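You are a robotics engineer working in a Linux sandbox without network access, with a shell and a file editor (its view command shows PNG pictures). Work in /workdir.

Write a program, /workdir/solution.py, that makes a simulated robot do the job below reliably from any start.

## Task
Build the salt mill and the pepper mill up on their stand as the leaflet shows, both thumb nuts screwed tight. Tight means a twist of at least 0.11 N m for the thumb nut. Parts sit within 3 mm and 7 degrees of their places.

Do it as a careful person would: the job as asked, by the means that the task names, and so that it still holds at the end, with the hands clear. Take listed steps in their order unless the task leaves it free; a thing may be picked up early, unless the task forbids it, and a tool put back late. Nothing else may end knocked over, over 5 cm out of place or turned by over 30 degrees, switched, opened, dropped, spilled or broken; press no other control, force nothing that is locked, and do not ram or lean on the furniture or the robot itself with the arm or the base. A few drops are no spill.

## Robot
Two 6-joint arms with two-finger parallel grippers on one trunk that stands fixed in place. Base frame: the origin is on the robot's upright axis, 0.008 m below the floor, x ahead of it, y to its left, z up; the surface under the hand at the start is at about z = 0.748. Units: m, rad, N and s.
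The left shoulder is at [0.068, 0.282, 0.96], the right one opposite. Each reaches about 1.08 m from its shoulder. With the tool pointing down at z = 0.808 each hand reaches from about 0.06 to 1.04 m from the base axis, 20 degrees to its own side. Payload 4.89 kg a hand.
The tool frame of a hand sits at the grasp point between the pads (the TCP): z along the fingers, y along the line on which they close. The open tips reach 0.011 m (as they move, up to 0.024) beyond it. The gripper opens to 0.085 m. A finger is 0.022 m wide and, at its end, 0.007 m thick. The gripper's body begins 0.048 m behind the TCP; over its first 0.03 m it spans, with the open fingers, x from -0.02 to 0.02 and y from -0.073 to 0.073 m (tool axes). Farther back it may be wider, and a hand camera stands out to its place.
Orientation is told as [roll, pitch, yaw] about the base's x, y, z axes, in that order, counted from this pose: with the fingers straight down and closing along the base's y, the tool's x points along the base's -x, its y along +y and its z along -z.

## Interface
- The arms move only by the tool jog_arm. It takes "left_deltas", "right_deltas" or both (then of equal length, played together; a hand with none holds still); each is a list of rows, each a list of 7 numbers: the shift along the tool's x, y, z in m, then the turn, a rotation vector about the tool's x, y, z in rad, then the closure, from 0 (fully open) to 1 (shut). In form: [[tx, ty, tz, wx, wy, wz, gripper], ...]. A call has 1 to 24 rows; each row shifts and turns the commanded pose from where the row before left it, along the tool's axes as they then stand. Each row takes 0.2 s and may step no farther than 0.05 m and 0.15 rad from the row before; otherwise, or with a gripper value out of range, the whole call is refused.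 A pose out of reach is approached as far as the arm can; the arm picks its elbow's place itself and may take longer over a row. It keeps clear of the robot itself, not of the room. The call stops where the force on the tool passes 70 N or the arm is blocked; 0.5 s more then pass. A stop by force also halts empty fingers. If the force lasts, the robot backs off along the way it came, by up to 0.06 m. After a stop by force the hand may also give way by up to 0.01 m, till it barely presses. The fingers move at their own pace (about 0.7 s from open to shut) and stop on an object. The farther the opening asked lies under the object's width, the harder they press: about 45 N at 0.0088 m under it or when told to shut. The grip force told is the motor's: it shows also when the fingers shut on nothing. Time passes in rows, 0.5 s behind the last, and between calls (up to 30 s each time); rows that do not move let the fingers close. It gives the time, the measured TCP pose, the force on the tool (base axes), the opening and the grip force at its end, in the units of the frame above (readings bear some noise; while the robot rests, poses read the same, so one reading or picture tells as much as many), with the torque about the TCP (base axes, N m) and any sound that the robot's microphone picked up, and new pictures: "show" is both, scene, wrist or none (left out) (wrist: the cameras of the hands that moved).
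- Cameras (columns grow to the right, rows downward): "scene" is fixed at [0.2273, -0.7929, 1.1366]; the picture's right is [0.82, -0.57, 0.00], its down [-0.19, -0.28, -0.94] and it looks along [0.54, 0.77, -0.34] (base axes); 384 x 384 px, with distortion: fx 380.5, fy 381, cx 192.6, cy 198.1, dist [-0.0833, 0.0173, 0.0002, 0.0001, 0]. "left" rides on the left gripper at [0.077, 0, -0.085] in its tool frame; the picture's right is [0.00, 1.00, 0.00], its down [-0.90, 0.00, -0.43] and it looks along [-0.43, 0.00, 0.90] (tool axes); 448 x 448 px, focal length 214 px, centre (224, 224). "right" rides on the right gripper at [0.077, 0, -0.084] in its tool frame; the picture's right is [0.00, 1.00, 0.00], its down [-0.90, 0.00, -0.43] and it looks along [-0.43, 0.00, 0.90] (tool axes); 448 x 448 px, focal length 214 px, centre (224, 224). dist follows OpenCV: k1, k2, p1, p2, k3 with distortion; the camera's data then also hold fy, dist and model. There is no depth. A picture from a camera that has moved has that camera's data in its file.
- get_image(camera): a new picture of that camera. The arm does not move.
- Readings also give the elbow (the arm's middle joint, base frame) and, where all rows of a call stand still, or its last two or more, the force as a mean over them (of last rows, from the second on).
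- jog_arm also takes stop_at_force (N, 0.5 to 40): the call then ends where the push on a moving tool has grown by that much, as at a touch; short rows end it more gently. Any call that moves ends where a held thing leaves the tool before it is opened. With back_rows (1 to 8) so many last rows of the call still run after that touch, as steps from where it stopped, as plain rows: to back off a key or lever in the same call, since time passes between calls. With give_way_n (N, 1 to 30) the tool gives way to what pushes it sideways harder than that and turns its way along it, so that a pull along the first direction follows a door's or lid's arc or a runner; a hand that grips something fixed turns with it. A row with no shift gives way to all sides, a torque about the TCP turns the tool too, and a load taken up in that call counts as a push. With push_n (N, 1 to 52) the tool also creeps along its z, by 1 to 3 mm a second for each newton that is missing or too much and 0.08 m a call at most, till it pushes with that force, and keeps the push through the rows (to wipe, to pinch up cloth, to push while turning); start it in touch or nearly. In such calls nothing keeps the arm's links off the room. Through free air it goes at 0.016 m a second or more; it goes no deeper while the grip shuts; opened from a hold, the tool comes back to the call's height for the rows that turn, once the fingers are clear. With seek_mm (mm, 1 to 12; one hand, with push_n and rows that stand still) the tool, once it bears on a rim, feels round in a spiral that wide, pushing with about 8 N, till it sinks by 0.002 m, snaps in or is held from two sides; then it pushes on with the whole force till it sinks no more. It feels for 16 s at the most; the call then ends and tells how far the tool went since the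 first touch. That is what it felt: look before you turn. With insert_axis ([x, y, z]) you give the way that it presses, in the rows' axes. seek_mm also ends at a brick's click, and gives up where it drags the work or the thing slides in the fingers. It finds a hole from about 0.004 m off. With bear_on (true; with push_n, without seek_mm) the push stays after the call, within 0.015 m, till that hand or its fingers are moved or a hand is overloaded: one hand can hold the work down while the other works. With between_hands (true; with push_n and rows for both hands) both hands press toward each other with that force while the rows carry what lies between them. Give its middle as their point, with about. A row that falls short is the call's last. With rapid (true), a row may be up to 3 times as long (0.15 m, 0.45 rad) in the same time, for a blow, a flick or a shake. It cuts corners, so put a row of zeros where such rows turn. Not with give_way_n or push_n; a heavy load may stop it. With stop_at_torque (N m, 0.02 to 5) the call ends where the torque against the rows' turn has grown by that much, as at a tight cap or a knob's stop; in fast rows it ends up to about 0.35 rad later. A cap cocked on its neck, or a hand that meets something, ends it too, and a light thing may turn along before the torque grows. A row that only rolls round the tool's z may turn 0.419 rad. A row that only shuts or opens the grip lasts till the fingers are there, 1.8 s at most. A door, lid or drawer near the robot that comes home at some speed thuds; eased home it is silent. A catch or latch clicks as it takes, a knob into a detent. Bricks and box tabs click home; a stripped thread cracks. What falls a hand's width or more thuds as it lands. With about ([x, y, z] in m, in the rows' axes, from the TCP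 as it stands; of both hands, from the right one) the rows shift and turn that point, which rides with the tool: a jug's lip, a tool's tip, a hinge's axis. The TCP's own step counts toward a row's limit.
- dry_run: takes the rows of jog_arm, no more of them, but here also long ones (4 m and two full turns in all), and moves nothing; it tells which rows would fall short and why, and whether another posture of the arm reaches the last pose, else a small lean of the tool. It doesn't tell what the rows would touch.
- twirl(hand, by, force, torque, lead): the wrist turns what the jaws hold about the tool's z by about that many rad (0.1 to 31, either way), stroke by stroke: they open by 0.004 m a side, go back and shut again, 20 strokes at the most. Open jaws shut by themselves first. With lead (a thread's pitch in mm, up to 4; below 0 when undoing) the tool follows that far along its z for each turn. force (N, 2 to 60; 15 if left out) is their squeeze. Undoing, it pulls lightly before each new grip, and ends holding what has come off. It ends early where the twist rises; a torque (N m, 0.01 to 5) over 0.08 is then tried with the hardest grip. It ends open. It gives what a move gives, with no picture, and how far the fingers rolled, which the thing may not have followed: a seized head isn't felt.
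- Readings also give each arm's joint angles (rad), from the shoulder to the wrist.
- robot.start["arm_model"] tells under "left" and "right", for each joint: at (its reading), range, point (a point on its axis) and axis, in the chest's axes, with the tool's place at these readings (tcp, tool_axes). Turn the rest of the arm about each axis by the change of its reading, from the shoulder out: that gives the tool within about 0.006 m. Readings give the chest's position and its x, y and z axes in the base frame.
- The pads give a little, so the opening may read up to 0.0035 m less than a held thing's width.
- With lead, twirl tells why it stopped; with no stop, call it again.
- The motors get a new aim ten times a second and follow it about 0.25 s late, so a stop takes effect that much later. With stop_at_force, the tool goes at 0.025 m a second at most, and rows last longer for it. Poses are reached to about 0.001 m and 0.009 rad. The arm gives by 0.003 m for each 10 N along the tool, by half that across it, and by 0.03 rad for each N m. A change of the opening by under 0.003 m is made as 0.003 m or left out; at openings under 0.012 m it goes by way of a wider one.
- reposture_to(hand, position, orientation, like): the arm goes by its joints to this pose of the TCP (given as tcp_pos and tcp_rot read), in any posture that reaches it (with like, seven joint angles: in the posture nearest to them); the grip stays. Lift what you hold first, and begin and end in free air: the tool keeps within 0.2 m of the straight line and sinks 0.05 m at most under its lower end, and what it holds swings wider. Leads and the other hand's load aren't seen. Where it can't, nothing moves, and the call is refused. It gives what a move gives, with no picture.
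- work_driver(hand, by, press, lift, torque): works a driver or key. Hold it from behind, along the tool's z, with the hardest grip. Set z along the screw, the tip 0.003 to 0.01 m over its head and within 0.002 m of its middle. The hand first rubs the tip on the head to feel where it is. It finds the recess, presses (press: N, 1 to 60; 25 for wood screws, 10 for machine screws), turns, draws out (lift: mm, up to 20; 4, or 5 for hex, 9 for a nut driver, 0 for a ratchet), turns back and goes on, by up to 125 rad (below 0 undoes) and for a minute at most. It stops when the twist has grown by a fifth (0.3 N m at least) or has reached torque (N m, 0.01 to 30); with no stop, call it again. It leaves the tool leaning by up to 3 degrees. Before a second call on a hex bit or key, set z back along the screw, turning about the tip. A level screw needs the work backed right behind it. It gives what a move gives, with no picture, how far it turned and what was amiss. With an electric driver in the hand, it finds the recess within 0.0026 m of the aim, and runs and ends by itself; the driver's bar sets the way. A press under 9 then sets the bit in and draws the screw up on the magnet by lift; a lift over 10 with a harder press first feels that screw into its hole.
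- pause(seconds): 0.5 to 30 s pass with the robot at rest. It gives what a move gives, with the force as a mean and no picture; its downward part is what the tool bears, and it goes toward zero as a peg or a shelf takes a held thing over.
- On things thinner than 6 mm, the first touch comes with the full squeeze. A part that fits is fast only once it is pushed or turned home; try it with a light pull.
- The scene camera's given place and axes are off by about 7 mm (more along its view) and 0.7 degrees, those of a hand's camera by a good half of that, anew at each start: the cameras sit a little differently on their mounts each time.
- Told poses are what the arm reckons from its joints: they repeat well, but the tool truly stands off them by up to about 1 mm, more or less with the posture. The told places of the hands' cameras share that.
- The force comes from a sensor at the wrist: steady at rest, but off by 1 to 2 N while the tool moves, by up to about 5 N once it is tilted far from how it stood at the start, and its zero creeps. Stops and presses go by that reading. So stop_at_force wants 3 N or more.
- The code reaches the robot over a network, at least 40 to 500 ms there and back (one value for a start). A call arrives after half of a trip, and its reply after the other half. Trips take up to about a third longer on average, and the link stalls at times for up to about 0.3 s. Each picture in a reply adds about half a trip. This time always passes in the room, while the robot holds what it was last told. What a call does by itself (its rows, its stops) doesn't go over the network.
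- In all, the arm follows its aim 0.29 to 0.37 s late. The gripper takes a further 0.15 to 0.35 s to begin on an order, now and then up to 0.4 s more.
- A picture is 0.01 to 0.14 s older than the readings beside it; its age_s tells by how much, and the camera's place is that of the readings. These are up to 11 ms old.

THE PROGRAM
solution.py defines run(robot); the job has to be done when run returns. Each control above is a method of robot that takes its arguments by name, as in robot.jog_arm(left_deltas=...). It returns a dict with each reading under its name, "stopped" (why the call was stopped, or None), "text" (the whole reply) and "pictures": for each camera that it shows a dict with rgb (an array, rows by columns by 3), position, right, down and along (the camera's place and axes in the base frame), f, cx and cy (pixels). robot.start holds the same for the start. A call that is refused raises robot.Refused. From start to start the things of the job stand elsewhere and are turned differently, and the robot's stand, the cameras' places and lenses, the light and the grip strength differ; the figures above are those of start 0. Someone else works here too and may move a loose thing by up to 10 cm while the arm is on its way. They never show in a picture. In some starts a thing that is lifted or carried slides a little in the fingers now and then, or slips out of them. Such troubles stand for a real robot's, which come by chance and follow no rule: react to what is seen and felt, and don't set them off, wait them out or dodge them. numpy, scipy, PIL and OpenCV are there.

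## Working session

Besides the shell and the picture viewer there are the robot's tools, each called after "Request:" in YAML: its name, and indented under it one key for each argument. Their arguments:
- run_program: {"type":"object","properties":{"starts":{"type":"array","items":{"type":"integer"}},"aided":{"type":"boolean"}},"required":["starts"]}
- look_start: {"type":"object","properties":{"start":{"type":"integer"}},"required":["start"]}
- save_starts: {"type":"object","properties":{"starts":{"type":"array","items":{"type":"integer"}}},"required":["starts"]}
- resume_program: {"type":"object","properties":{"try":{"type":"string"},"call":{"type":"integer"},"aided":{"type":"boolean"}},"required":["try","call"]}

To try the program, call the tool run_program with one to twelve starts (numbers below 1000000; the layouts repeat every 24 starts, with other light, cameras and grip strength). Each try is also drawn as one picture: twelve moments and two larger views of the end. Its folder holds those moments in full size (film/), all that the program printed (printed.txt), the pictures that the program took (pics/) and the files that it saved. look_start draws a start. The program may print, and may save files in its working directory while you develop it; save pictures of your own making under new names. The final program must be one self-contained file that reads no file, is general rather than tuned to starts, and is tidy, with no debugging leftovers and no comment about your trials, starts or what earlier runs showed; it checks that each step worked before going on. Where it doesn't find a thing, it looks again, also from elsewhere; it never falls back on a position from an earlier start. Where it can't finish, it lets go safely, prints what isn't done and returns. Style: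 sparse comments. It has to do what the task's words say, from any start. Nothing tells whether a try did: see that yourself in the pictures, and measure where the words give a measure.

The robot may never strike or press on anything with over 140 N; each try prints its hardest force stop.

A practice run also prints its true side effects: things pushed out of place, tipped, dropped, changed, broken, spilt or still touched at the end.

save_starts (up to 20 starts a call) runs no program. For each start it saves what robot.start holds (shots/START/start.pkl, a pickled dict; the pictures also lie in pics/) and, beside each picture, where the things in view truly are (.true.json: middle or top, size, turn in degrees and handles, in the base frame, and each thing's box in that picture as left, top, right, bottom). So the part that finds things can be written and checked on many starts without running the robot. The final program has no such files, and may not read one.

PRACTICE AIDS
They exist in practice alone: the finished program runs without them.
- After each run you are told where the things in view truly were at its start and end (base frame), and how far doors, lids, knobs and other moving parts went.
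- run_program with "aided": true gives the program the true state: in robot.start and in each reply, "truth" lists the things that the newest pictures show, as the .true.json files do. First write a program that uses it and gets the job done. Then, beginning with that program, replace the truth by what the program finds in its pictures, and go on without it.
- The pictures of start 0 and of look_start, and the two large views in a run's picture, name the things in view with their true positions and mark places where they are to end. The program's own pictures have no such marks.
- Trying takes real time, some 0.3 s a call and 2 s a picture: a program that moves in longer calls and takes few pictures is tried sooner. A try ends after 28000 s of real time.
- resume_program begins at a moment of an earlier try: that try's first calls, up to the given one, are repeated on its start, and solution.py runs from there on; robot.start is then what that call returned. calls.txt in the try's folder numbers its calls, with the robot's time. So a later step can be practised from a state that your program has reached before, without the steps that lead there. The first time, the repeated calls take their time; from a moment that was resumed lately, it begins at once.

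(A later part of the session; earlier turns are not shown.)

```bash
cd /workdir && cat src/h_job.py
```

```text
# ---------------------------------------------------------------- the job

TORQUE, LEAD, THREAD = .18, 1., 6.2 * MM
PRECEDENCE = dict(shaft=.5, ring=.3, spring=0, bush=.1, body=.45, guide=.25, head=.3, nut=.2)
LOOKALIKE = dict(nut='spring', spring='nut')
PECKS = [(0, 0), (1, 0), (-1, 0), (0, 1), (0, -1), (2, 0), (-2, 0), (1, 1), (-1, -1), (1, -1), (-1, 1), (0, 2), (0, -2)]


def precedence(part):
    return part.rating + PRECEDENCE[part.kind] - .3 * (part.kind == 'shaft' and not part.upright)


class Job:
    def __init__(self, robot):
        self.robot, self.arms = robot, [Arm(robot, name) for name in HANDS]
        self.room, self.active, self.done = None, self.arms[0], []
        self.stand_checked, self.fallen, self.lenience = False, None, 0

    # looking

    def use(self, arm):
        for other in self.arms:
            if other is not arm and norm(other.tcp - other.rest) > .02:
                other.travel(self.room, other.rest, aimed(0))
        self.active = arm
        return arm

    def look(self, point, distance, leans, earlier=()):
        """A picture of the point from a side that the earlier pictures don't have, or None."""
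        tools = np.vstack([turn(UP * YAWS[:, None]) @ aimed(0, lean) for lean in leans])
        sight, options = unit([-.25, 0, 1]), []
        line = point - (tools @ sight)[:, None] * np.linspace(.03, distance, 8)[:, None]
        target = [part for part in self.room.things() if norm(level(part.middle - point)) < .01]
        appeal = -2. * (self.room.distance(line, target, False).min(1) < .01)
        appeal -= np.repeat(abs(np.array(leans) - leans[0]), len(YAWS))
        for view in earlier:
            appeal -= 3 * np.maximum(.9 - norm(tools @ sight - unit(point - view.place)), 0) ** 2 / .9
        for arm in self.arms:
            arm.closure = 0
            for extra in (0, .025, .05, .09, .14, .2):
                tcps = point - tools @ (LENS + sight * (distance + extra))
                merit = appeal - 12 * extra - .12 * abs(arm.rolls(tcps, tools) - arm.roll) - 1.2 * (arm is not self.active)
                merit[~arm.reaches(tcps, tools) | (arm.gap(self.room, tcps, tools) < .02)] = -np.inf
                options.append((merit.max(), arm, tcps[merit.argmax()], tools[merit.argmax()]))
        for merit, arm, tcp, tool in sorted(options, key=lambda option: -option[0]):
            way = merit > -np.inf and arm.way(self.room, tcp, tool)
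            if way:
                self.use(arm).go(tcp, tool, *way)
                return arm.picture()
        return None

    def look_round(self, point, distance, count):
        views = []
        for _ in range(count):
            views += filter(None, [self.look(point, distance, (.5, .3, .7, 0), views)])
        return views

    def scan(self, tiles, views):
        """Adds pictures until each of the tiles shows in three of them."""
        def counts():
            return sum(v.shows(v.project(tiles)) & (norm(tiles - v.place) < .5) for v in views) + 0 * tiles[:, 0]

        tries = np.zeros(len(tiles))
        for _ in range(24):
            wanting = np.flatnonzero((counts() < 3) & (tries < 3))
            if not len(wanting):
                break
            first = tiles[wanting[norm(tiles[wanting] - self.active.tcp).argmin()]]
            group = wanting[norm(tiles[wanting] - first) < .2]
            point = tiles[group].mean(0)
            tries[group] += 1
            views += filter(None, [self.look(point, .3, (0, -.25, .25, .5), best_views(views, point, 3))])
        return views

    def first_look(self, offset):
        views = []
        for arm in self.arms:
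            arm.go(np.r_[arm.tcp[:2], max(arm.tcp[2], 1.04)], arm.tool)
        for arm in self.arms:
            arm.go(arm.rest, aimed(0))
        for arm in self.arms:
            arm.mount = Mount()
            for x, y, lean in ((.55, .3, 0), (.68, .38, .05), (.7, .3, .35), (.7, .12, .4), (.69, .2, .1),
                               (.69, .03, .1), (.56, .08, .05)):
                arm.go(np.array([x - offset, (y - offset) * arm.side, 1.04]), aimed(0, lean))
                views.append(arm.picture())
            arm.go(arm.rest, aimed(0))
            align_to_fingers([view for view in views if view.mount is arm.mount])
        return views

    def survey(self, offset):
        views = self.first_look(offset)
        stand = find_stand(views)
        self.room = Room(views, stand)
        tiles = self.room.tiles(stand.top, .53, .04)
        self.scan(tiles[abs((tiles - stand.top) @ self.room.front) < .3], views)
        calibrate(views, stand, (4, 3, 2, 2))
        balance_colours(views, stand)
        room = self.room = Room(views, stand)
        room.boards = spot_boards(views, room.table, stand)
        tiles = room.tiles(stand.top, WORK_WIDTH, .04)
        for kinds in (('shaft', 'ring', 'bush', 'body', 'guide', 'head'), ('nut', 'spring'), ORDER):
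            found = [part for kind in kinds if room.count(kind) < 2
                     for part in room.candidates(kind, views, tiles, 5) if part.rating > POSSIBLE]
            for part in sorted(found, key=precedence, reverse=True):
                self.enrol(part)
        for part in sorted(room.loose, key=lambda part: -part.height):
            if part.rating < (SURE if part.height > .05 else LIKELY):
                part.rating = 0
                self.inspect(part)
        for part in room.loose:
            for board in room.boards:
                if part.kind == 'shaft' and part.upright and board.distance(part.foot) < .01:
                    part.square = heading(board.yaw)
                    room.pins += [Slab(part.foot + UP * .01 + part.square * aside * room.scale, 0, (.005, .005))
                                  for aside in (-.066, 0, .066)]

    def refind_stand(self):
        room, stand = self.room, self.room.stand
        views = self.scan(room.tiles(stand.top, .2, .04), [])
        guesses = [stand, *spot_stand(views, stand.top[2], [stand.scale])]
        for guess in guesses:
            guess.settle(views, (6, 4, 3, 2))
        room.stand, self.stand_checked = max(guesses, key=lambda guess: guess.agreement(views)), True
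        room.mills = {mill: [room.home(part.kind, mill) for part in room.mills[mill]] for mill in MILLS}

    def enrol(self, part):
        fits = self.room.count(part.kind) < 2 and not self.room.taken(part) and not self.room.sunk(part)
        if fits:
            self.room.loose.append(part)
        return fits

    def identify(self, kind, views, spot):
        found = examine(kind, views, spot, self.room)
        if kind in LOOKALIKE and found.rating < 1:
            return max(found, examine(LOOKALIKE[kind], views, spot, self.room), key=lambda part: part.rating)
        return found

    def inspect(self, part):
        """Looks closely at a loose part; returns it as it is now, or None if it isn't there."""
        room, views, seen = self.room, [], part
        if part not in room.loose:
            return None
        for count in range(1, 5):
            view = self.look(seen.middle, .15 + part.height / 2, (.4, .2, .6, 0, -.3), views)
            if view is None:
                break
            views.append(view)
            if count > 1:
                found = self.identify(seen.kind, views, seen.spot)
                steady = found.axis @ seen.axis > .999 and norm(found.middle - seen.middle) < .0012
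                enough = count >= 2 + part.misses + (part.kind == 'nut' or not found.upright)
                seen = found if found.rating > LIKELY - self.lenience else part
                if found.rating < POSSIBLE and count > 2 or found.rating > SURE and steady and enough:
                    break
        room.loose.remove(part)
        if seen.kind != part.kind and room.count(seen.kind) == 2:
            for rival in [rival for rival in room.loose if rival.kind == seen.kind]:
                self.inspect(rival)
        if seen is part or not self.enrol(seen) or seen.kind != part.kind:
            return None
        if norm(seen.middle - part.middle) < .005:
            seen.square, seen.misses = part.square, part.misses
        return seen

    def seek(self, kind, spot):
        """Looks for a missing part in ever wider circles, then among parts taken for something else."""
        room, views, known = self.room, [], self.room.count(kind)
        for radius in (.16, .35, 1.2):
            tiles = room.tiles(spot, radius, .04)
            for part in room.candidates(kind, self.scan(tiles, views), tiles, 4):
                if part.rating > (.4 if radius < 1 else POSSIBLE) and self.enrol(part):
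                    self.inspect(part)
                if room.count(kind) > known:
                    return True
        room.mistaken = []
        for part in [part for part in room.loose if part.rating < SURE or part.kind == LOOKALIKE.get(kind)]:
            self.inspect(part)
        return room.count(kind) > known

    def find(self, kind, mill):
        """The part for this mill, freshly measured."""
        room, spot = self.room, self.room.stand.top
        stale = list(room.loose)
        for _ in range(8):
            if room.count(kind) < 2:
                stale = list(room.loose)
                if not self.seek(kind, spot):
                    raise Missing(f'a {kind} was not found')
                continue
            parts = [part for part in room.loose if part.kind == kind]
            if len(TINTS[kind]) > 1:
                part = max(parts, key=lambda part: part.tint[0] - part.tint[2])
            else:
                part = min(parts, key=lambda part: norm(part.middle - self.active.tcp) + part.misses)
            if part not in stale:
                return part
            self.inspect(part)
            spot = part.middle
        raise Trouble(f'the {kind} could not be told from the other one')

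    def on_mill(self, kind, mill):
        """A part of this kind that sits upright at any height on the mill, or None."""
        home = self.room.home(kind, mill)
        views = self.look_round(home.middle, .18 + home.height / 2, 3)
        heights = np.arange(0, min(entry_height(self.room, home, mill), .03) + MM, MM)
        part = max((home.moved(UP * height).rate(views) for height in heights), key=lambda part: part.rating)
        return part if part.settle(views, (3, 2)).rate(views).rating > (.55 if kind == 'ring' else .4) else None

    # handling

    def pick(self, part, grasp):
        room, arm = self.room, self.use(grasp.arm)
        top = room.skyline(part.middle, .01)
        hover = lifted(grasp.tcp, grasp.tool, top + .02)
        arm.closure = 1 - grasp.spread / FULL_OPEN
        part.misses += 1
        arm.travel(room, hover, grasp.tool)
        arm.trim(hover, grasp.tool)
        distinct = part.upright or part.kind not in LOOKALIKE
        if distinct and part.misses == 1 and part.moved(0).rate([arm.picture()]).rating < .5 * part.rating:
            raise Trouble(f'the {part.kind} is not where it was seen')
        room.failed_grasps.append(grasp)
        if arm.lower(grasp.tcp[2], .02, 5) > .002:
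            arm.shift(hover - arm.tcp)
            raise Obstructed(f'the fingers met something on their way to the {part.kind}')
        arm.trim(grasp.tcp, grasp.tool)
        arm.open_to(0)
        width = arm.width
        if abs(width - grasp.width) > .003:
            arm.open_to(grasp.spread)
            arm.shift(hover - arm.tcp)
            raise Trouble(f'the fingers closed to {width / MM:.0f} mm, which is not the width of the {part.kind}')
        room.failed_grasps.clear()
        held = part.moved(-arm.tcp @ arm.tool, arm.tool.T)
        arm.held = held.at(held.middle * [1, 0, 1], held.axis * [1, 0, 1])
        arm.held.misses, arm.grip, room.in_hand = 0, width, [part]
        room.loose.remove(part)
        arm.shift(UP * max(.025, top - part.hull()[:, 2].max() + part.height * (top > room.table + .13)), .012)

    def let_go(self, arm, rise):
        arm.held, self.room.in_hand = None, []
        arm.open_to(arm.width + .012)
        arm.shift(UP * rise, .03)

    def put_down(self, arm):
        room = self.room
        setting_of = partial(table_setting, room, arm, arm.held, arm.width, free_spots(room, self.arms))
        pose = setting_of()[0] or setting_of(choosy=False)[0]
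        if pose is None:
            raise Trouble(f'there is no place to set the {arm.held.kind} down')
        tcp, tool = pose
        arm.travel(room, tcp + UP * (room.uncharted() - room.table + HEADROOM), tool)
        arm.trim(np.r_[tcp[:2], arm.tcp[2]], tool)
        arm.feel_down([(tcp[2] + .012, .005), (tcp[2] - .004, GRAIN)])
        room.loose.append(arm.load())
        self.let_go(arm, .05)

    def restand(self, part):
        """Stands a part upright where both hands can get at it; tells whether a hand could take it."""
        room, options = self.room, []
        spots = free_spots(room, self.arms, [part])
        ends = (1, -1) if part.kind in REVERSIBLE else (1,)
        room.loose.remove(part)
        for twin in (part.at(part.middle, part.axis * end) for end in ends):
            room.loose.append(twin)
            found = grasps(room, self.arms, twin, np.r_[LEANS, -LEANS[1:]])
            room.loose.remove(twin)
            for grasp in found:
                if not options or grasp.merit > max(option[0] for option in options):
                    merit = table_setting(room, grasp.arm, grasp.held, grasp.width, spots)[1]
                    options.append((grasp.merit + merit, twin, grasp))
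        room.loose.append(part)
        merit, twin, grasp = max(options + [(-np.inf, None, None)], key=lambda option: option[0])
        if merit == -np.inf:
            return False
        part.axis = twin.axis
        self.pick(part, grasp)
        self.put_down(grasp.arm)
        return True

    def make_room(self, part):
        """Moves aside the nearest loose part that may be in the hand's way; tells whether there was one."""
        gaps = {other: other.distance(part.hull()).min() - other.height / 2 for other in self.room.loose if other is not part}
        nearest = min(gaps, key=gaps.get, default=None)
        nearest = nearest and gaps[nearest] < .02 and self.inspect(nearest)
        return nearest and self.restand(nearest)

    def slide_out(self, part):
        """Slides a part that the fingers cannot get round into the open; tells whether there was a way."""
        stroke = best_stroke(self.room, self.arms, part)
        if stroke is None:
            return False
        arm, tcp, tool, spread, shift = stroke
        hover = lifted(tcp, tool, self.room.skyline(part.middle + shift / 2, .12) + .02)
        self.use(arm).closure = 1 - spread / FULL_OPEN
        arm.travel(self.room, hover, tool)
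        arm.trim(hover, tool)
        if arm.lower(tcp[2], .02, 5) < .003:
            arm.open_to(part.height - .003 if spread else 0)
            arm.shift(shift, .005, stop_at_force=4)
            part.middle = part.middle + level(arm.tcp - tcp)
            arm.open_to(spread)
        arm.shift(UP * (hover[2] - arm.tcp[2]), .02)
        return True

    def yaws(self, held):
        """The turns of the hand at which the held part fits."""
        if held.square is None:
            return YAWS
        x, y, _ = swing(TOOL_DOWN @ held.axis, UP) @ TOOL_DOWN @ held.square
        return self.room.stand.yaw - np.arctan2(y, x) + np.arange(4) * np.pi / 2

    def direct_grasp(self, part, mill, under=()):
        _, _, floor, leans = HOLDS[part.kind]
        straight_on = part.kind == 'nut' or part.kind == 'shaft' and part.square is None
        found = grasps(self.room, self.arms, part, (0,) if straight_on else leans, floor * MM * part.scale, straight_on, under)
        return next((grasp for grasp in found if clears_palm(self.room, grasp.held, mill) and
                     mill_setting(self.room, grasp.arm, grasp.held, grasp.width, mill, self.yaws(grasp.held))), None)

    def check_hold(self, arm):
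        """Looks whether the stand is in its place and how far the part has slid down in the fingers."""
        view, load = arm.picture(), arm.load()
        slides = np.arange(-2, 24, .5) * MM
        ratings = np.array([load.moved(-UP * slide).rate([view]).rating for slide in slides])
        slide = slides[ratings.argmax()] * (ratings.max() > ratings[slides < 2.2 * MM].max() + .2)
        arm.held = arm.held.moved(-slide * arm.tool[2])
        view.hidden = view.hand | view.cover([part.hull() for part in self.room.things() + [load]], 2)
        checked, self.stand_checked = self.stand_checked, False
        if not checked and self.room.stand.agreement([view]) < .8 * STAND_MATCH:
            raise Misplaced('the stand is not where it was')
        return slide

    def feel_square(self, arm, home, pose):
        """Finds the turn at which a shaft's socket goes over the peg, by trying turn after turn."""
        tcp, tool = pose
        sense, fitting = np.sign(arm.rolls(tcp, tool @ turn(UP * .1)) - arm.roll) * np.sign(arm.roll + 1e-9), []
        for step in range(24):
            turned = turn(UP * sense * step * .09) @ tool
            arm.go(home.middle - turned @ arm.held.middle + UP * .0105, turned)
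            arm.trim(home.middle - turned @ arm.held.middle + UP * .0105, turned, arm.held.foot)
            if not arm.feel_down([(tcp[2] + .0025, GRAIN)]):
                fitting.append(step)
            elif fitting and fitting[0] > 0:
                break
            else:
                fitting = []
            arm.shift(UP * (tcp[2] + .0105 - arm.tcp[2]))
        arm.shift(UP * (tcp[2] + .03 - arm.tcp[2]))
        if not fitting:
            raise Misplaced('the shaft found no peg')
        arm.held.square = heading(self.room.stand.yaw) @ turn(UP * sense * np.mean(fitting) * .09) @ tool

    def insert(self, arm, mill):
        room, kind = self.room, arm.held.kind
        home = room.home(kind, mill)
        entry = entry_height(room, home, mill)
        pose = mill_setting(room, arm, arm.held, arm.width, mill, self.yaws(arm.held))
        if pose is None:
            raise Trouble(f'the {mill} mill is out of reach')
        tcp, tool = pose
        arm.travel(room, tcp + UP * (entry + HEADROOM), tool)
        slide = self.check_hold(arm)
        if slide and kind == 'nut':
            raise Trouble('the nut has slid in the fingers')
        tcp = tcp + UP * slide
        if kind == 'shaft' and arm.held.square is None:
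            self.feel_square(arm, home, (tcp, tool))
            return self.insert(arm, mill)
        hover = arm.tcp[2]
        if arm.feel_down([(tcp[2] + entry + .007, .005)]):
            arm.shift(UP * (hover - arm.tcp[2]), .01)
            raise Trouble(f'the {kind} hangs too low in the fingers')
        goal = tcp[2] + THREAD * room.scale * (kind == 'nut')
        for peck in PECKS:
            aside = GRAIN * (peck[0] * np.cross(tool[:, 1], UP) + peck[1] * tool[:, 1])
            arm.trim(np.r_[(tcp + aside)[:2], arm.tcp[2]], tool, arm.held.foot)
            if not arm.feel_down([(tcp[2] + entry - .005, .002), (goal + .008, .02), (goal - .008, .002)]):
                break
            if arm.tcp[2] - goal < .003:
                return None
            arm.shift(UP * .003)
        arm.shift(UP * (hover - arm.tcp[2]), .01)
        raise Misplaced(f'the {kind} did not go on')

    def tighten(self, arm):
        """Screws the nut down; one that jams before it has run down is undone and lifted off."""
        rolled, tight = 0, False
        for _ in range(7):
            arm.call('twirl', hand=arm.name, by=20, force=15, torque=TORQUE, lead=LEAD)
            rolled += abs(arm.reply['fingers rolled'])
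            tight = 'torque' in (arm.stopped or '')
            if tight:
                break
        if tight and rolled / (2 * np.pi) * LEAD * MM > THREAD / 2:
            return
        for _ in range(int(tight) * 2):
            arm.call('twirl', hand=arm.name, by=-rolled / 2 - 2, force=40, lead=-LEAD)
        arm.open_to(0)
        arm.shift(UP * .03, .002, stop_at_force=8)
        raise Trouble('the nut jammed' if tight else 'the nut did not come tight')

    def mount(self, part, grasp, mill):
        room, arm = self.room, grasp.arm
        self.pick(part, grasp)
        self.insert(arm, mill)
        if part.kind == 'nut':
            self.tighten(arm)
        home = room.home(part.kind, mill)
        room.mills[mill].append(home)
        self.let_go(arm, lifted(arm.tcp, arm.tool, room.skyline(home.middle, .01) + .018)[2] - arm.tcp[2])
        if part.kind != 'spring' and home.moved(0).rate([arm.picture()]).rating < .2 and not self.on_mill(part.kind, mill):
            room.mills[mill].remove(home)
            if self.seek(part.kind, home.middle):
                raise Trouble(f'the {part.kind} did not stay on the mill')
            room.mills[mill].append(home)

    def fit(self, kind, mill):
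        """One go at a part; tells whether it is now in its place."""
        room = self.room
        if self.fallen is not None:
            return self.retrieve(kind, mill)
        part = self.find(kind, mill)
        if part.misses > 3:
            room.loose.remove(part)
            room.mistaken.append(part)
            raise Trouble(f'what looked like a {kind} cannot be picked up')
        grasp = self.direct_grasp(part, mill) if part.upright else None
        if grasp:
            self.mount(part, grasp, mill)
        elif not self.restand(part):
            part.misses += 1
            if not (self.make_room(part) or self.slide_out(part)):
                raise Trouble(f'no hand can get at the {kind}')
        return grasp is not None

    def retrieve(self, kind, mill):
        """Looks for a part that fell; tells whether it is now in its place."""
        room, spot, self.fallen = self.room, self.fallen, None
        home = room.home(kind, mill)
        over_mill = norm(level(spot - home.middle)) < .02
        part = over_mill and kind != 'spring' and self.on_mill(kind, mill)
        if not part:
            if self.seek(kind, spot):
                return False
            # A spring is hard to see on its shaft; the bush will feel whether it is there.
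            part = home if over_mill and kind == 'spring' else self.on_mill(kind, mill)
        if not part:
            raise Missing(f'the fallen {kind} was not found')
        if kind not in ('shaft', 'nut') and norm(part.middle - home.middle) < .003:
            room.mills[mill].append(home)
            return True
        room.loose.append(part)
        grasp = self.direct_grasp(part, mill, room.mills[mill])
        try:
            if grasp is None:
                raise Trouble(f'no hand can get at the {kind} on the mill')
            self.mount(part, grasp, mill)
        finally:
            if part in room.loose:
                room.loose.remove(part)
                self.fallen = spot
        return True

    def recover(self, trouble):
        room, arm = self.room, self.active
        if arm.held and isinstance(trouble, Slipped):
            self.fallen = arm.load().middle
            self.let_go(arm, 0)
        if arm.held:
            self.put_down(arm)
        if isinstance(trouble, Misplaced):
            self.refind_stand()
        if isinstance(trouble, Obstructed):
            for part in [part for part in room.loose if norm(level(part.middle - arm.tcp)) < .18]:
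                if not self.inspect(part) and room.count(part.kind) < 2:
                    self.seek(part.kind, part.middle)

    def persist(self, kind, mill):
        trouble, patience, self.lenience = None, 20, 0
        while patience > 0:
            try:
                self.recover(trouble)
                trouble = None
                if self.fit(kind, mill):
                    return
            except Trouble as error:
                trouble = error
                print(f'{mill} {kind}: {trouble}')
            patience -= 6 if isinstance(trouble, Missing) else 1
            self.lenience += .07 * isinstance(trouble, Missing)
        raise Trouble(f'the {kind} of the {mill} mill could not be fitted')

    def build(self):
        if not any(attempt(self.survey, offset) for offset in (0, .03, .06)):
            raise Trouble('the work place could not be made out')
        for kind in ORDER:
            for mill in MILLS:
                self.persist(kind, mill)
                self.done.append((kind, mill))

    def withdraw(self):
        """Sets down whatever is still held and parks both hands."""
        arm = self.active
        if arm.held and not attempt(self.put_down, arm):
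            attempt(arm.lower, self.room.table, .005)
            attempt(self.let_go, arm, .1)
        if self.room:
            attempt(self.use, None)


def attempt(step, *arguments):
    try:
        step(*arguments)
    except (Trouble, ValueError, cv2.error) as trouble:
        print('Trouble:', trouble)
        return False
    return True


def run(robot):
    job = Job(robot)
    attempt(job.build)
    job.withdraw()
    missing = [f'{mill} {kind}' for kind in ORDER for mill in MILLS if (kind, mill) not in job.done]
    print('Not done: ' + ', '.join(missing) if missing else 'Both mills are built and their nuts are tight.')
```

```bash
cd /workdir && cat src/f_arm.py && cat dev/harness.py && cat dev/mk.sh
```

```text
# ---------------------------------------------------------------- arms

UPPER_ARM, FOREARM, STRETCH, ROLL_LIMIT = .425, .392, .8, 2.95
GRAIN = 1.2 * MM


def finger_points(shut, spread):
    """Corners of the room that the fingers take between these two openings."""
    tip, inner, outer = tip_reach(shut), shut / 2, spread / 2 + .007
    points = [(x, y, tip - z) for x in (-.011, 0, .011) for y in (inner, outer) for z in (0, .012, .026)]
    points += [(x, outer + .007, tip - z) for x in (-.008, .008) for z in (.006, .02, .036)]
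    return np.array([(x, side * y, z) for x, y, z in points for side in (-1, 1)])


def hand_balls(width):
    """Balls (x, y, z, radius) that hold the gripper behind its fingers, and the camera."""
    h, tip = width / 2 / MM, tip_reach(width) / MM
    half = [(x, y, z, 12) for x in (-10, 10)
            for y, z in ((h + 12, tip - 46), (h + 24, tip - 50), (h / 2 + 41, tip / 2 - 62), (60, -74))]
    half += [(0, 12, -68, 22), (0, 30, -88, 26), (-42, 6, -102, 23)]
    middle = [(83, 0, -100, 23), (55, 0, -118, 18)] + [(0, 0, -z, 46) for z in (125, 160, 200, 242)]
    return np.array(half + [(x, -y, z, r) for x, y, z, r in half] + middle) * MM


def lifted(tcp, tool, height):
    """The place over the TCP at which the finger tips clear this height."""
    return np.r_[tcp[:2], height - (finger_points(0, 0) @ tool[2]).min()]


def carried(points, tcps, tools):
    return tcps[:, None] + points @ tools.swapaxes(1, 2)


class Arm:
    def __init__(self, robot, name):
        self.robot, self.name, self.side = robot, name, 1 if name == 'left' else -1
        self.shoulder = np.array([.06, .42 * self.side, .96])
        self.rest = np.array([.33, .38 * self.side, 1.05])
        self.mount, self.closure, self.held, self.grip = Mount(), 0., None, 0.
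        self.read(robot.start)

    def read(self, reply):
        self.reply, self.stopped = reply, reply.get('stopped')
        self.tcp, self.width = np.array(reply[self.name + '_tcp_pos']), reply[self.name + '_width']
        self.tool = Rotation.from_euler('xyz', reply[self.name + '_tcp_rot']).as_matrix() @ TOOL_DOWN
        self.roll = -self.side * reply[self.name + '_joint angles'][-1]

    def load(self):
        return self.held.moved(self.tcp, self.tool)

    def call(self, control, **arguments):
        try:
            self.read(getattr(self.robot, control)(**arguments))
        except self.robot.Refused as refusal:
            raise Trouble(f'{control} was refused: {refusal}') from refusal

    def picture(self):
        picture = self.robot.get_image(camera=self.name)['pictures'][self.name]
        return View(picture, self.mount, self.tcp, self.tool, self.width)

    def wrist(self, tcps, ways):
        """The last joint's place, the axis of the elbow and that of the middle wrist joint."""
        centre = tcps - .242 * ways
        x, y, _ = (centre - self.shoulder).T
        hinge = heading(np.arctan2(y, x) + self.side * np.arcsin(np.minimum(.134 / np.hypot(x, y), 1)) + np.pi / 2)
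        return centre, hinge, unit(np.cross(ways, hinge))

    def rolls(self, tcps, tools):
        out = self.wrist(tcps, tools[..., 2])[2]
        return np.arctan2(dot(out, tools[..., 1]), -dot(out, tools[..., 0]))

    def links(self, tcps, tools, strain=0.):
        """Points along the wrist and forearm, and whether the poses are in reach."""
        centre, hinge, out = self.wrist(tcps, tools[..., 2])
        knuckle = centre - .1 * out
        end = knuckle + self.side * .134 * hinge
        span, way = norm(end - self.shoulder)[:, None], unit(end - self.shoulder)
        along = (span ** 2 + UPPER_ARM ** 2 - FOREARM ** 2) / (2 * span)
        elbow = self.shoulder + way * along + np.cross(way, hinge) * np.sqrt(np.maximum(UPPER_ARM ** 2 - along ** 2, 0))
        points = [centre - .04 * tools[..., 2], knuckle - .02 * out, (knuckle + end) / 2]
        points += [end + (elbow - end) * k for k in (0, .15, .3, .5)]
        in_reach = (span[:, 0] < STRETCH + strain) & (centre[:, 0] > .27 - strain)
        return np.stack(points, 1), in_reach

    def reaches(self, tcps, tools):
        hand = carried(np.array([[0, 0, 0], LENS, [0, 0, -.242]]), tcps, tools)
        own_side = (-self.side * hand[..., 1] < .12 + 1.6 * np.maximum(hand[..., 0] - .45, 0)).all(1)
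        return self.links(tcps, tools)[1] & own_side & (abs(self.rolls(tcps, tools)) < ROLL_LIMIT)

    def from_other(self, points):
        """How far the points are from the other arm when that is parked."""
        return norm(np.maximum(points * [1, self.side, -1] + [-.39, .3, 1.02], 0))

    def body_gap(self, distance, tcps, tools, width):
        balls, links = hand_balls(width), self.links(tcps, tools)[0]
        points = np.hstack([carried(balls[:, :3], tcps, tools), links])
        radii = np.r_[balls[:, 3], [.06] * links.shape[1]]
        return (np.minimum(distance(points), self.from_other(points)) - radii).min(1)

    def gap(self, room, tcps, tools):
        def distance(points):
            return np.minimum(room.distance(points), points[..., 2] - room.uncharted())

        width = max(self.width, FULL_OPEN * (1 - self.closure))
        tips = finger_points(min(self.width, FULL_OPEN * (1 - self.closure)), width)
        if self.held:
            tips = np.vstack([tips, self.held.hull()])
        return np.minimum(distance(carried(tips, tcps, tools)).min(1), self.body_gap(distance, tcps, tools, width))

    def jog(self, rows, **options):
        rows = [[*map(float, row), float(self.closure)] for row in rows]
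        for first in range(0, len(rows), 24):
            self.call('jog_arm', **{self.name + '_deltas': rows[first:first + 24]}, **options)
            if self.held and ('left the tool' in (self.stopped or '') or self.width < .65 * self.grip):
                raise Slipped(f'the {self.held.kind} slipped out of the fingers')
            if self.stopped and not options:
                raise Trouble(self.stopped)
            if self.stopped:
                return

    def open_to(self, width):
        self.closure = np.clip(1 - width / FULL_OPEN, 0, 1)
        self.jog(np.zeros((2, 6)))

    def sweep(self, start, tcp, tool):
        """Poses from start to the goal, on which the last joint stays within its range."""
        first, last = self.roll + wrap(self.rolls(start, self.tool) - self.roll), self.rolls(tcp, tool)
        least = int(max(norm(tcp - start) / .045, abs(last - first) / .3)) + 1
        for count in range(least, least + 60):
            k = np.linspace(0, 1, count + 1)[:, None]
            tcps, ways = start + k * (tcp - start), unit(self.tool[:, 2] + k * (tool - self.tool)[:, 2])
            out, rolls = self.wrist(tcps, ways)[2], first + k * (last - first)
            x = -np.cos(rolls) * out - np.sin(rolls) * np.cross(ways, out)
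            tools = np.stack([x, np.cross(ways, x), ways], -1)
            tools[0] = self.tool
            if norm(turn_vector(tools[:-1].swapaxes(1, 2) @ tools[1:])).max() < .145:
                return tcps, tools
        raise Trouble('the arm is not in the posture that its moves are planned for')

    def over(self, tcp, tool, height, inward):
        """Where a climb from the pose to this height ends, drawn in as far as the reach demands."""
        top = np.r_[tcp[:2], max(tcp[2], height)]
        tops = top + (inward + np.arange(0, .05, .005)[:, None]) * unit(level(self.shoulder * [1, .5, 1] - tcp))
        return tops[self.links(tops, tool[None], .01)[1].argmax()] if height > tcp[2] else top

    def go(self, tcp, tool, height=0., inward=0.):
        """Moves to the pose by way of this height."""
        def climb(low, high):
            first = (high - low) * UP if norm(level(high - low)) < MM else UP * min(.07, high[2] - low[2])
            return [first, high - low - first]

        start, end = self.over(self.tcp, self.tool, height, inward), self.over(tcp, tool, height, inward)
        tcps, tools = self.sweep(start, end, tool)
        back = tools[:-1].swapaxes(1, 2)
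        rows = [row for leg in climb(self.tcp, start) for row in straight(leg @ self.tool)]
        rows += [*np.c_[(back @ np.diff(tcps, axis=0)[..., None])[..., 0], turn_vector(back @ tools[1:])], np.zeros(6)]
        self.jog(rows + [row for leg in climb(tcp, end)[::-1] for row in straight(-leg @ tool)])

    def way(self, room, tcp, tool):
        """The lowest way to the pose that keeps clear of everything, or None."""
        heights, ways = np.arange(min(self.tcp[2], tcp[2]), max(room.table + .42, tcp[2] + .02), .015), []
        for way in [(height, inward) for inward in (0, .06, .14) for height in heights]:
            tcps, tools = self.sweep(self.over(self.tcp, self.tool, *way), self.over(tcp, tool, *way), tool)
            halfway = (tcps[1:] + tcps[:-1]) / 2, (tools[1:] + tools[:-1]) / 2
            gap = min(self.gap(room, tcps, tools).min(), self.gap(room, *halfway).min())
            ways.append((gap - .01 * (not self.links(tcps, tools, .012)[1].all()), way))
            if ways[-1][0] > .016 + way[1] / 3:
                break
        gap, way = max(ways)
        return way if gap > 0 else None

    def travel(self, room, tcp, tool, detour=True):
        way = self.way(room, tcp, tool)
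        if way:
            self.go(tcp, tool, *way)
        elif detour:
            self.travel(room, self.rest, aimed(0), False)
            self.travel(room, tcp, tool, False)
        else:
            raise Trouble('there is no clear way for the arm')

    def shift(self, by, pace=.045, **options):
        self.jog(straight(by @ self.tool, pace) or np.zeros((1, 6)), **options)

    def trim(self, tcp, tool, about=np.zeros(3)):
        """Takes out what is left of the error, as it counts at the point about (tool axes)."""
        for _ in range(3):
            twist = turn_vector(self.tool.T @ tool)
            twist *= abs(twist) > .011
            error = (tcp + tool @ about - self.tcp) @ self.tool - turn(twist) @ about
            row = np.r_[np.round(error / GRAIN) * GRAIN, twist].clip(-.028, .028)
            if not row.any():
                return
            self.jog([row, np.zeros(6)])

    def lower(self, height, pace, force=4):
        """Goes down to this height; tells how far above it a touch came."""
        if self.tcp[2] > height:
            self.shift(UP * (height - self.tcp[2]), pace, stop_at_force=force)
        return self.tcp[2] - height

    def feel_down(self, stages):
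        """Goes down by stages, each a height and a pace; tells whether it touched."""
        for height, pace in stages:
            if self.tcp[2] > height + MM / 2:
                self.lower(height, pace)
                if self.stopped:
                    return True
        return False


def straight(by, pace=.045):
    count = int(np.ceil(norm(by) / pace - 1e-3))
    return [np.r_[by / count, 0, 0, 0]] * count + [np.zeros(6)] if count else []




# ---- dev harness
import pickle,time,traceback,builtins
np.set_printoptions(suppress=True,precision=1,linewidth=200)
_LOG=[];_REC=[];_J=[None];_T=[0]
def _say(*a):
    _LOG.append(f'{_T[0]:.0f} '+' '.join(map(str,a))); open('log.txt','a').write(_LOG[-1]+'\n')
def print(*a):
    builtins.print(f'{_T[0]:.0f}',*a); _say('PRINT',*a)
def _d(p): return None if p is None else f'{p.kind}{p.middle*1e3} tilt{np.degrees(np.arccos(p.axis[2].clip(-1,1))):.0f} r{p.rating:.2f} b{p.tint[0]:.2f}'
def _pv(v):
    if not hasattr(v,'_p'): v._p=dict(png=cv2.imencode('.png',v.rgb)[1],f=v.f,cx=v.middle[0]+.5,cy=v.middle[1]+.5,position=v.told_place,right=v.told_axes[:,0],down=v.told_axes[:,1],along=v.told_axes[:,2],mount=v.mount.__dict__,tcp=v.tcp,tool=v.tool,width=v.width,truth=getattr(v,'truth',None),t=getattr(v,'t',0))
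    return v._p
def _pp(p): return None if p is None else (p.kind,p.middle.copy(),p.axis.copy(),p.scale,p.rating,p.tint,p.square)
def _room(r): return dict(stand=(r.stand.top.copy(),r.stand.yaw,r.scale),table=r.table,leaflet=(r.leaflet.top,r.leaflet.yaw),wall=r.wall,front=r.front,boards=[(b.top.copy(),b.yaw,b.half,b.scale) for b in r.boards],pins=[(b.top,b.yaw,b.half,b.scale) for b in r.pins],loose=[_pp(p) for p in r.loose],mills={m:[_pp(p) for p in r.mills[m]] for m in MILLS})
def _tr(p,views):
    T=[t for v in views[::-1] for t in (getattr(v,'truth',None) or []) if p.kind in t['name'].split() and (p.kind!='shaft' or 'burr' in t['name'])]
    if not T: return ''
    t=min(T,key=lambda t:norm(t['centre']-p.middle)); return f"| {t['name'][:5]} err{(p.middle-t['centre'])*1e3} tilt{t['tilt']}"
def _wrap(owner,name,after=None,before=None):
    f=globals()[name] if owner is None else getattr(owner,name)
    def g(*a,**k):
        if before: before(*a,**k)
        r=f(*a,**k)
        if after: after(r,*a,**k)
        return r
    if owner is None: globals()[name]=g
    else: setattr(owner,name,g)
_V=[]
def _pic(v,arm): v.truth=arm.robot.last.get('truth'); v.t=_T[0]; _V.append(v); del _V[:-8]
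_wrap(Arm,'picture',_pic)
def _ex(p,kind,views,spot,room,*a,**k):
    if not a: _REC.append(('examine',kind,[_pv(v) for v in views],spot.copy(),_room(room),_pp(p))); _say('  examine',len(views),_d(p),_tr(p,views))
_wrap(None,'examine',_ex)
def _cand(r,room,kind,views,tiles,count): _REC.append(('candidates',kind,[_pv(v) for v in views],tiles,_room(room))); _say('  cand',kind,len(views),[(tuple(int(x) for x in p.middle[:2]*1e3),round(float(p.rating),2)) for p in r])
_wrap(Room,'candidates',_cand)
_wrap(Job,'survey',lambda r,j,o:_say('survey',j.room.stand.top*1e3,round(np.degrees(j.room.stand.yaw),1),round(j.room.scale,3),len(j.room.boards),len(j.room.loose),(j.room.leaflet.top-j.room.stand.top)*1e3,round((j.room.leaflet.top-j.room.wall)@j.room.front,2)))
def _fit(j,k,m): _say('FIT',k,m,'call',j.robot.n); _REC.append(('fit',k,m,j.robot.n,_room(j.room),[a.mount.__dict__ for a in j.arms],list(j.done)))
_wrap(Job,'fit',before=_fit)
_wrap(Job,'pick',lambda r,j,p,g:_say('  gripped w',round((g.arm.width-g.width)*1e3,1)),lambda j,p,g:_say('  pick',g.arm.name,'lean',g.lean,'tilt',round(np.arccos(-g.tool[2,2].clip(-1,1)),2),'merit',round(g.merit,2),'held',g.held.middle*1e3))
_wrap(Job,'put_down',before=lambda j,a:_say('  put_down'))
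def _hold(j,a): _V.clear(); j._h=a.held
def _held(r,j,a): _REC.append(('hold',_pp(j._h),[_pv(v) for v in _V],None,_room(j.room))); _say('  hold',_d(a.load()),_tr(a.load(),_V[-1:]),f'slide{r*1e3:.1f} st{j.room.stand.agreement(_V[-1:]):.2f}')
_wrap(Job,'check_hold',_held,_hold)
_wrap(Job,'on_mill',lambda r,j,k,m:(_say('  on_mill',_d(r)),_REC.append(('on_mill',k,[_pv(v) for v in _V[-3:]],m,_room(j.room)))))
_wrap(Job,'refind_stand',lambda r,j:_say('  stand',j.room.stand.top*1e3,np.degrees(j.room.stand.yaw)))
_wrap(Job,'mount',lambda r,j,p,g,m:_say('  after',_d(j.room.home(p.kind,m).rate(_V[-1:])),_tr(j.room.home(p.kind,m),_V[-1:])))
def _low(r,a,h,*x):
    if a.stopped: _say('    touch',round(r*1e3,1),'' if not a.held else (a.load().foot-min((_J[0].room.home(a.held.kind,m).foot for m in MILLS),key=lambda f:norm(level(f-a.load().foot))))*1e3)
_wrap(Arm,'lower',_low)
_wrap(Job,'insert',lambda r,j,a,m,*x:_say('  seated',(a.load().foot-j.room.home(a.held.kind,m).foot)*1e3,a.reply[a.name+'_wrist_force']))
_wrap(Job,'__init__',lambda r,j,rb:_J.__setitem__(0,j))
class _R:
    def __init__(s,r): s.r=r; s.start=r.start; s.Refused=r.Refused; s.n=0; s.t0=time.time(); s.cpu=time.process_time()
    def __getattr__(s,n):
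        def f(**k):
            s.cpu=time.process_time()
            if time.time()-s.t0>_LIMIT: raise TimeoutError('wall')
            s.n+=1; r=s.last=getattr(s.r,n)(**k); _T[0]=r.get('time',_T[0])
            if n=='twirl': _say('  twirl',r.get('fingers rolled'),r['stopped'],r[k['hand']+'_tcp_pos'])
            elif r.get('stopped') and 'as was asked' not in r['stopped']: _say('  STOP',s.n,r['stopped'])
            return r
        return f
_run=run; _LIMIT=4200
def _watch(r):
    import os,sys,threading
    while True:
        threading.Event().wait(5)
        if time.process_time()-r.cpu>150 or time.time()-r.t0>_LIMIT+400:
            for f in sys._current_frames().values(): _say('WATCHDOG',''.join(traceback.format_stack(f))[-900:])
            os._exit(1)
def run(robot):
    r=_R(robot)
    import threading; threading.Thread(target=_watch,args=(r,),daemon=True).start()
    try: _run(r)
    except Exception: print(traceback.format_exc()[-900:])
    _say('cpu',round(time.process_time()))
    pickle.dump(_REC,open('rec.pkl','wb'))

_wrap(None,'best_stroke',lambda r,room,arms,p:_say('  stroke',_d(p),r and (r[0].name,'tilt',round(np.arccos(-r[2][2,2].clip(-1,1)),2),'spread',round(r[3]*1e3),r[4]*1e3)))
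_wrap(Job,'slide_out',lambda r,j,p:_say('  slid',r,_d(p)))
#!/bin/bash
cat src/*.py "$@" > solution.py; python3 -c "import solution"
```

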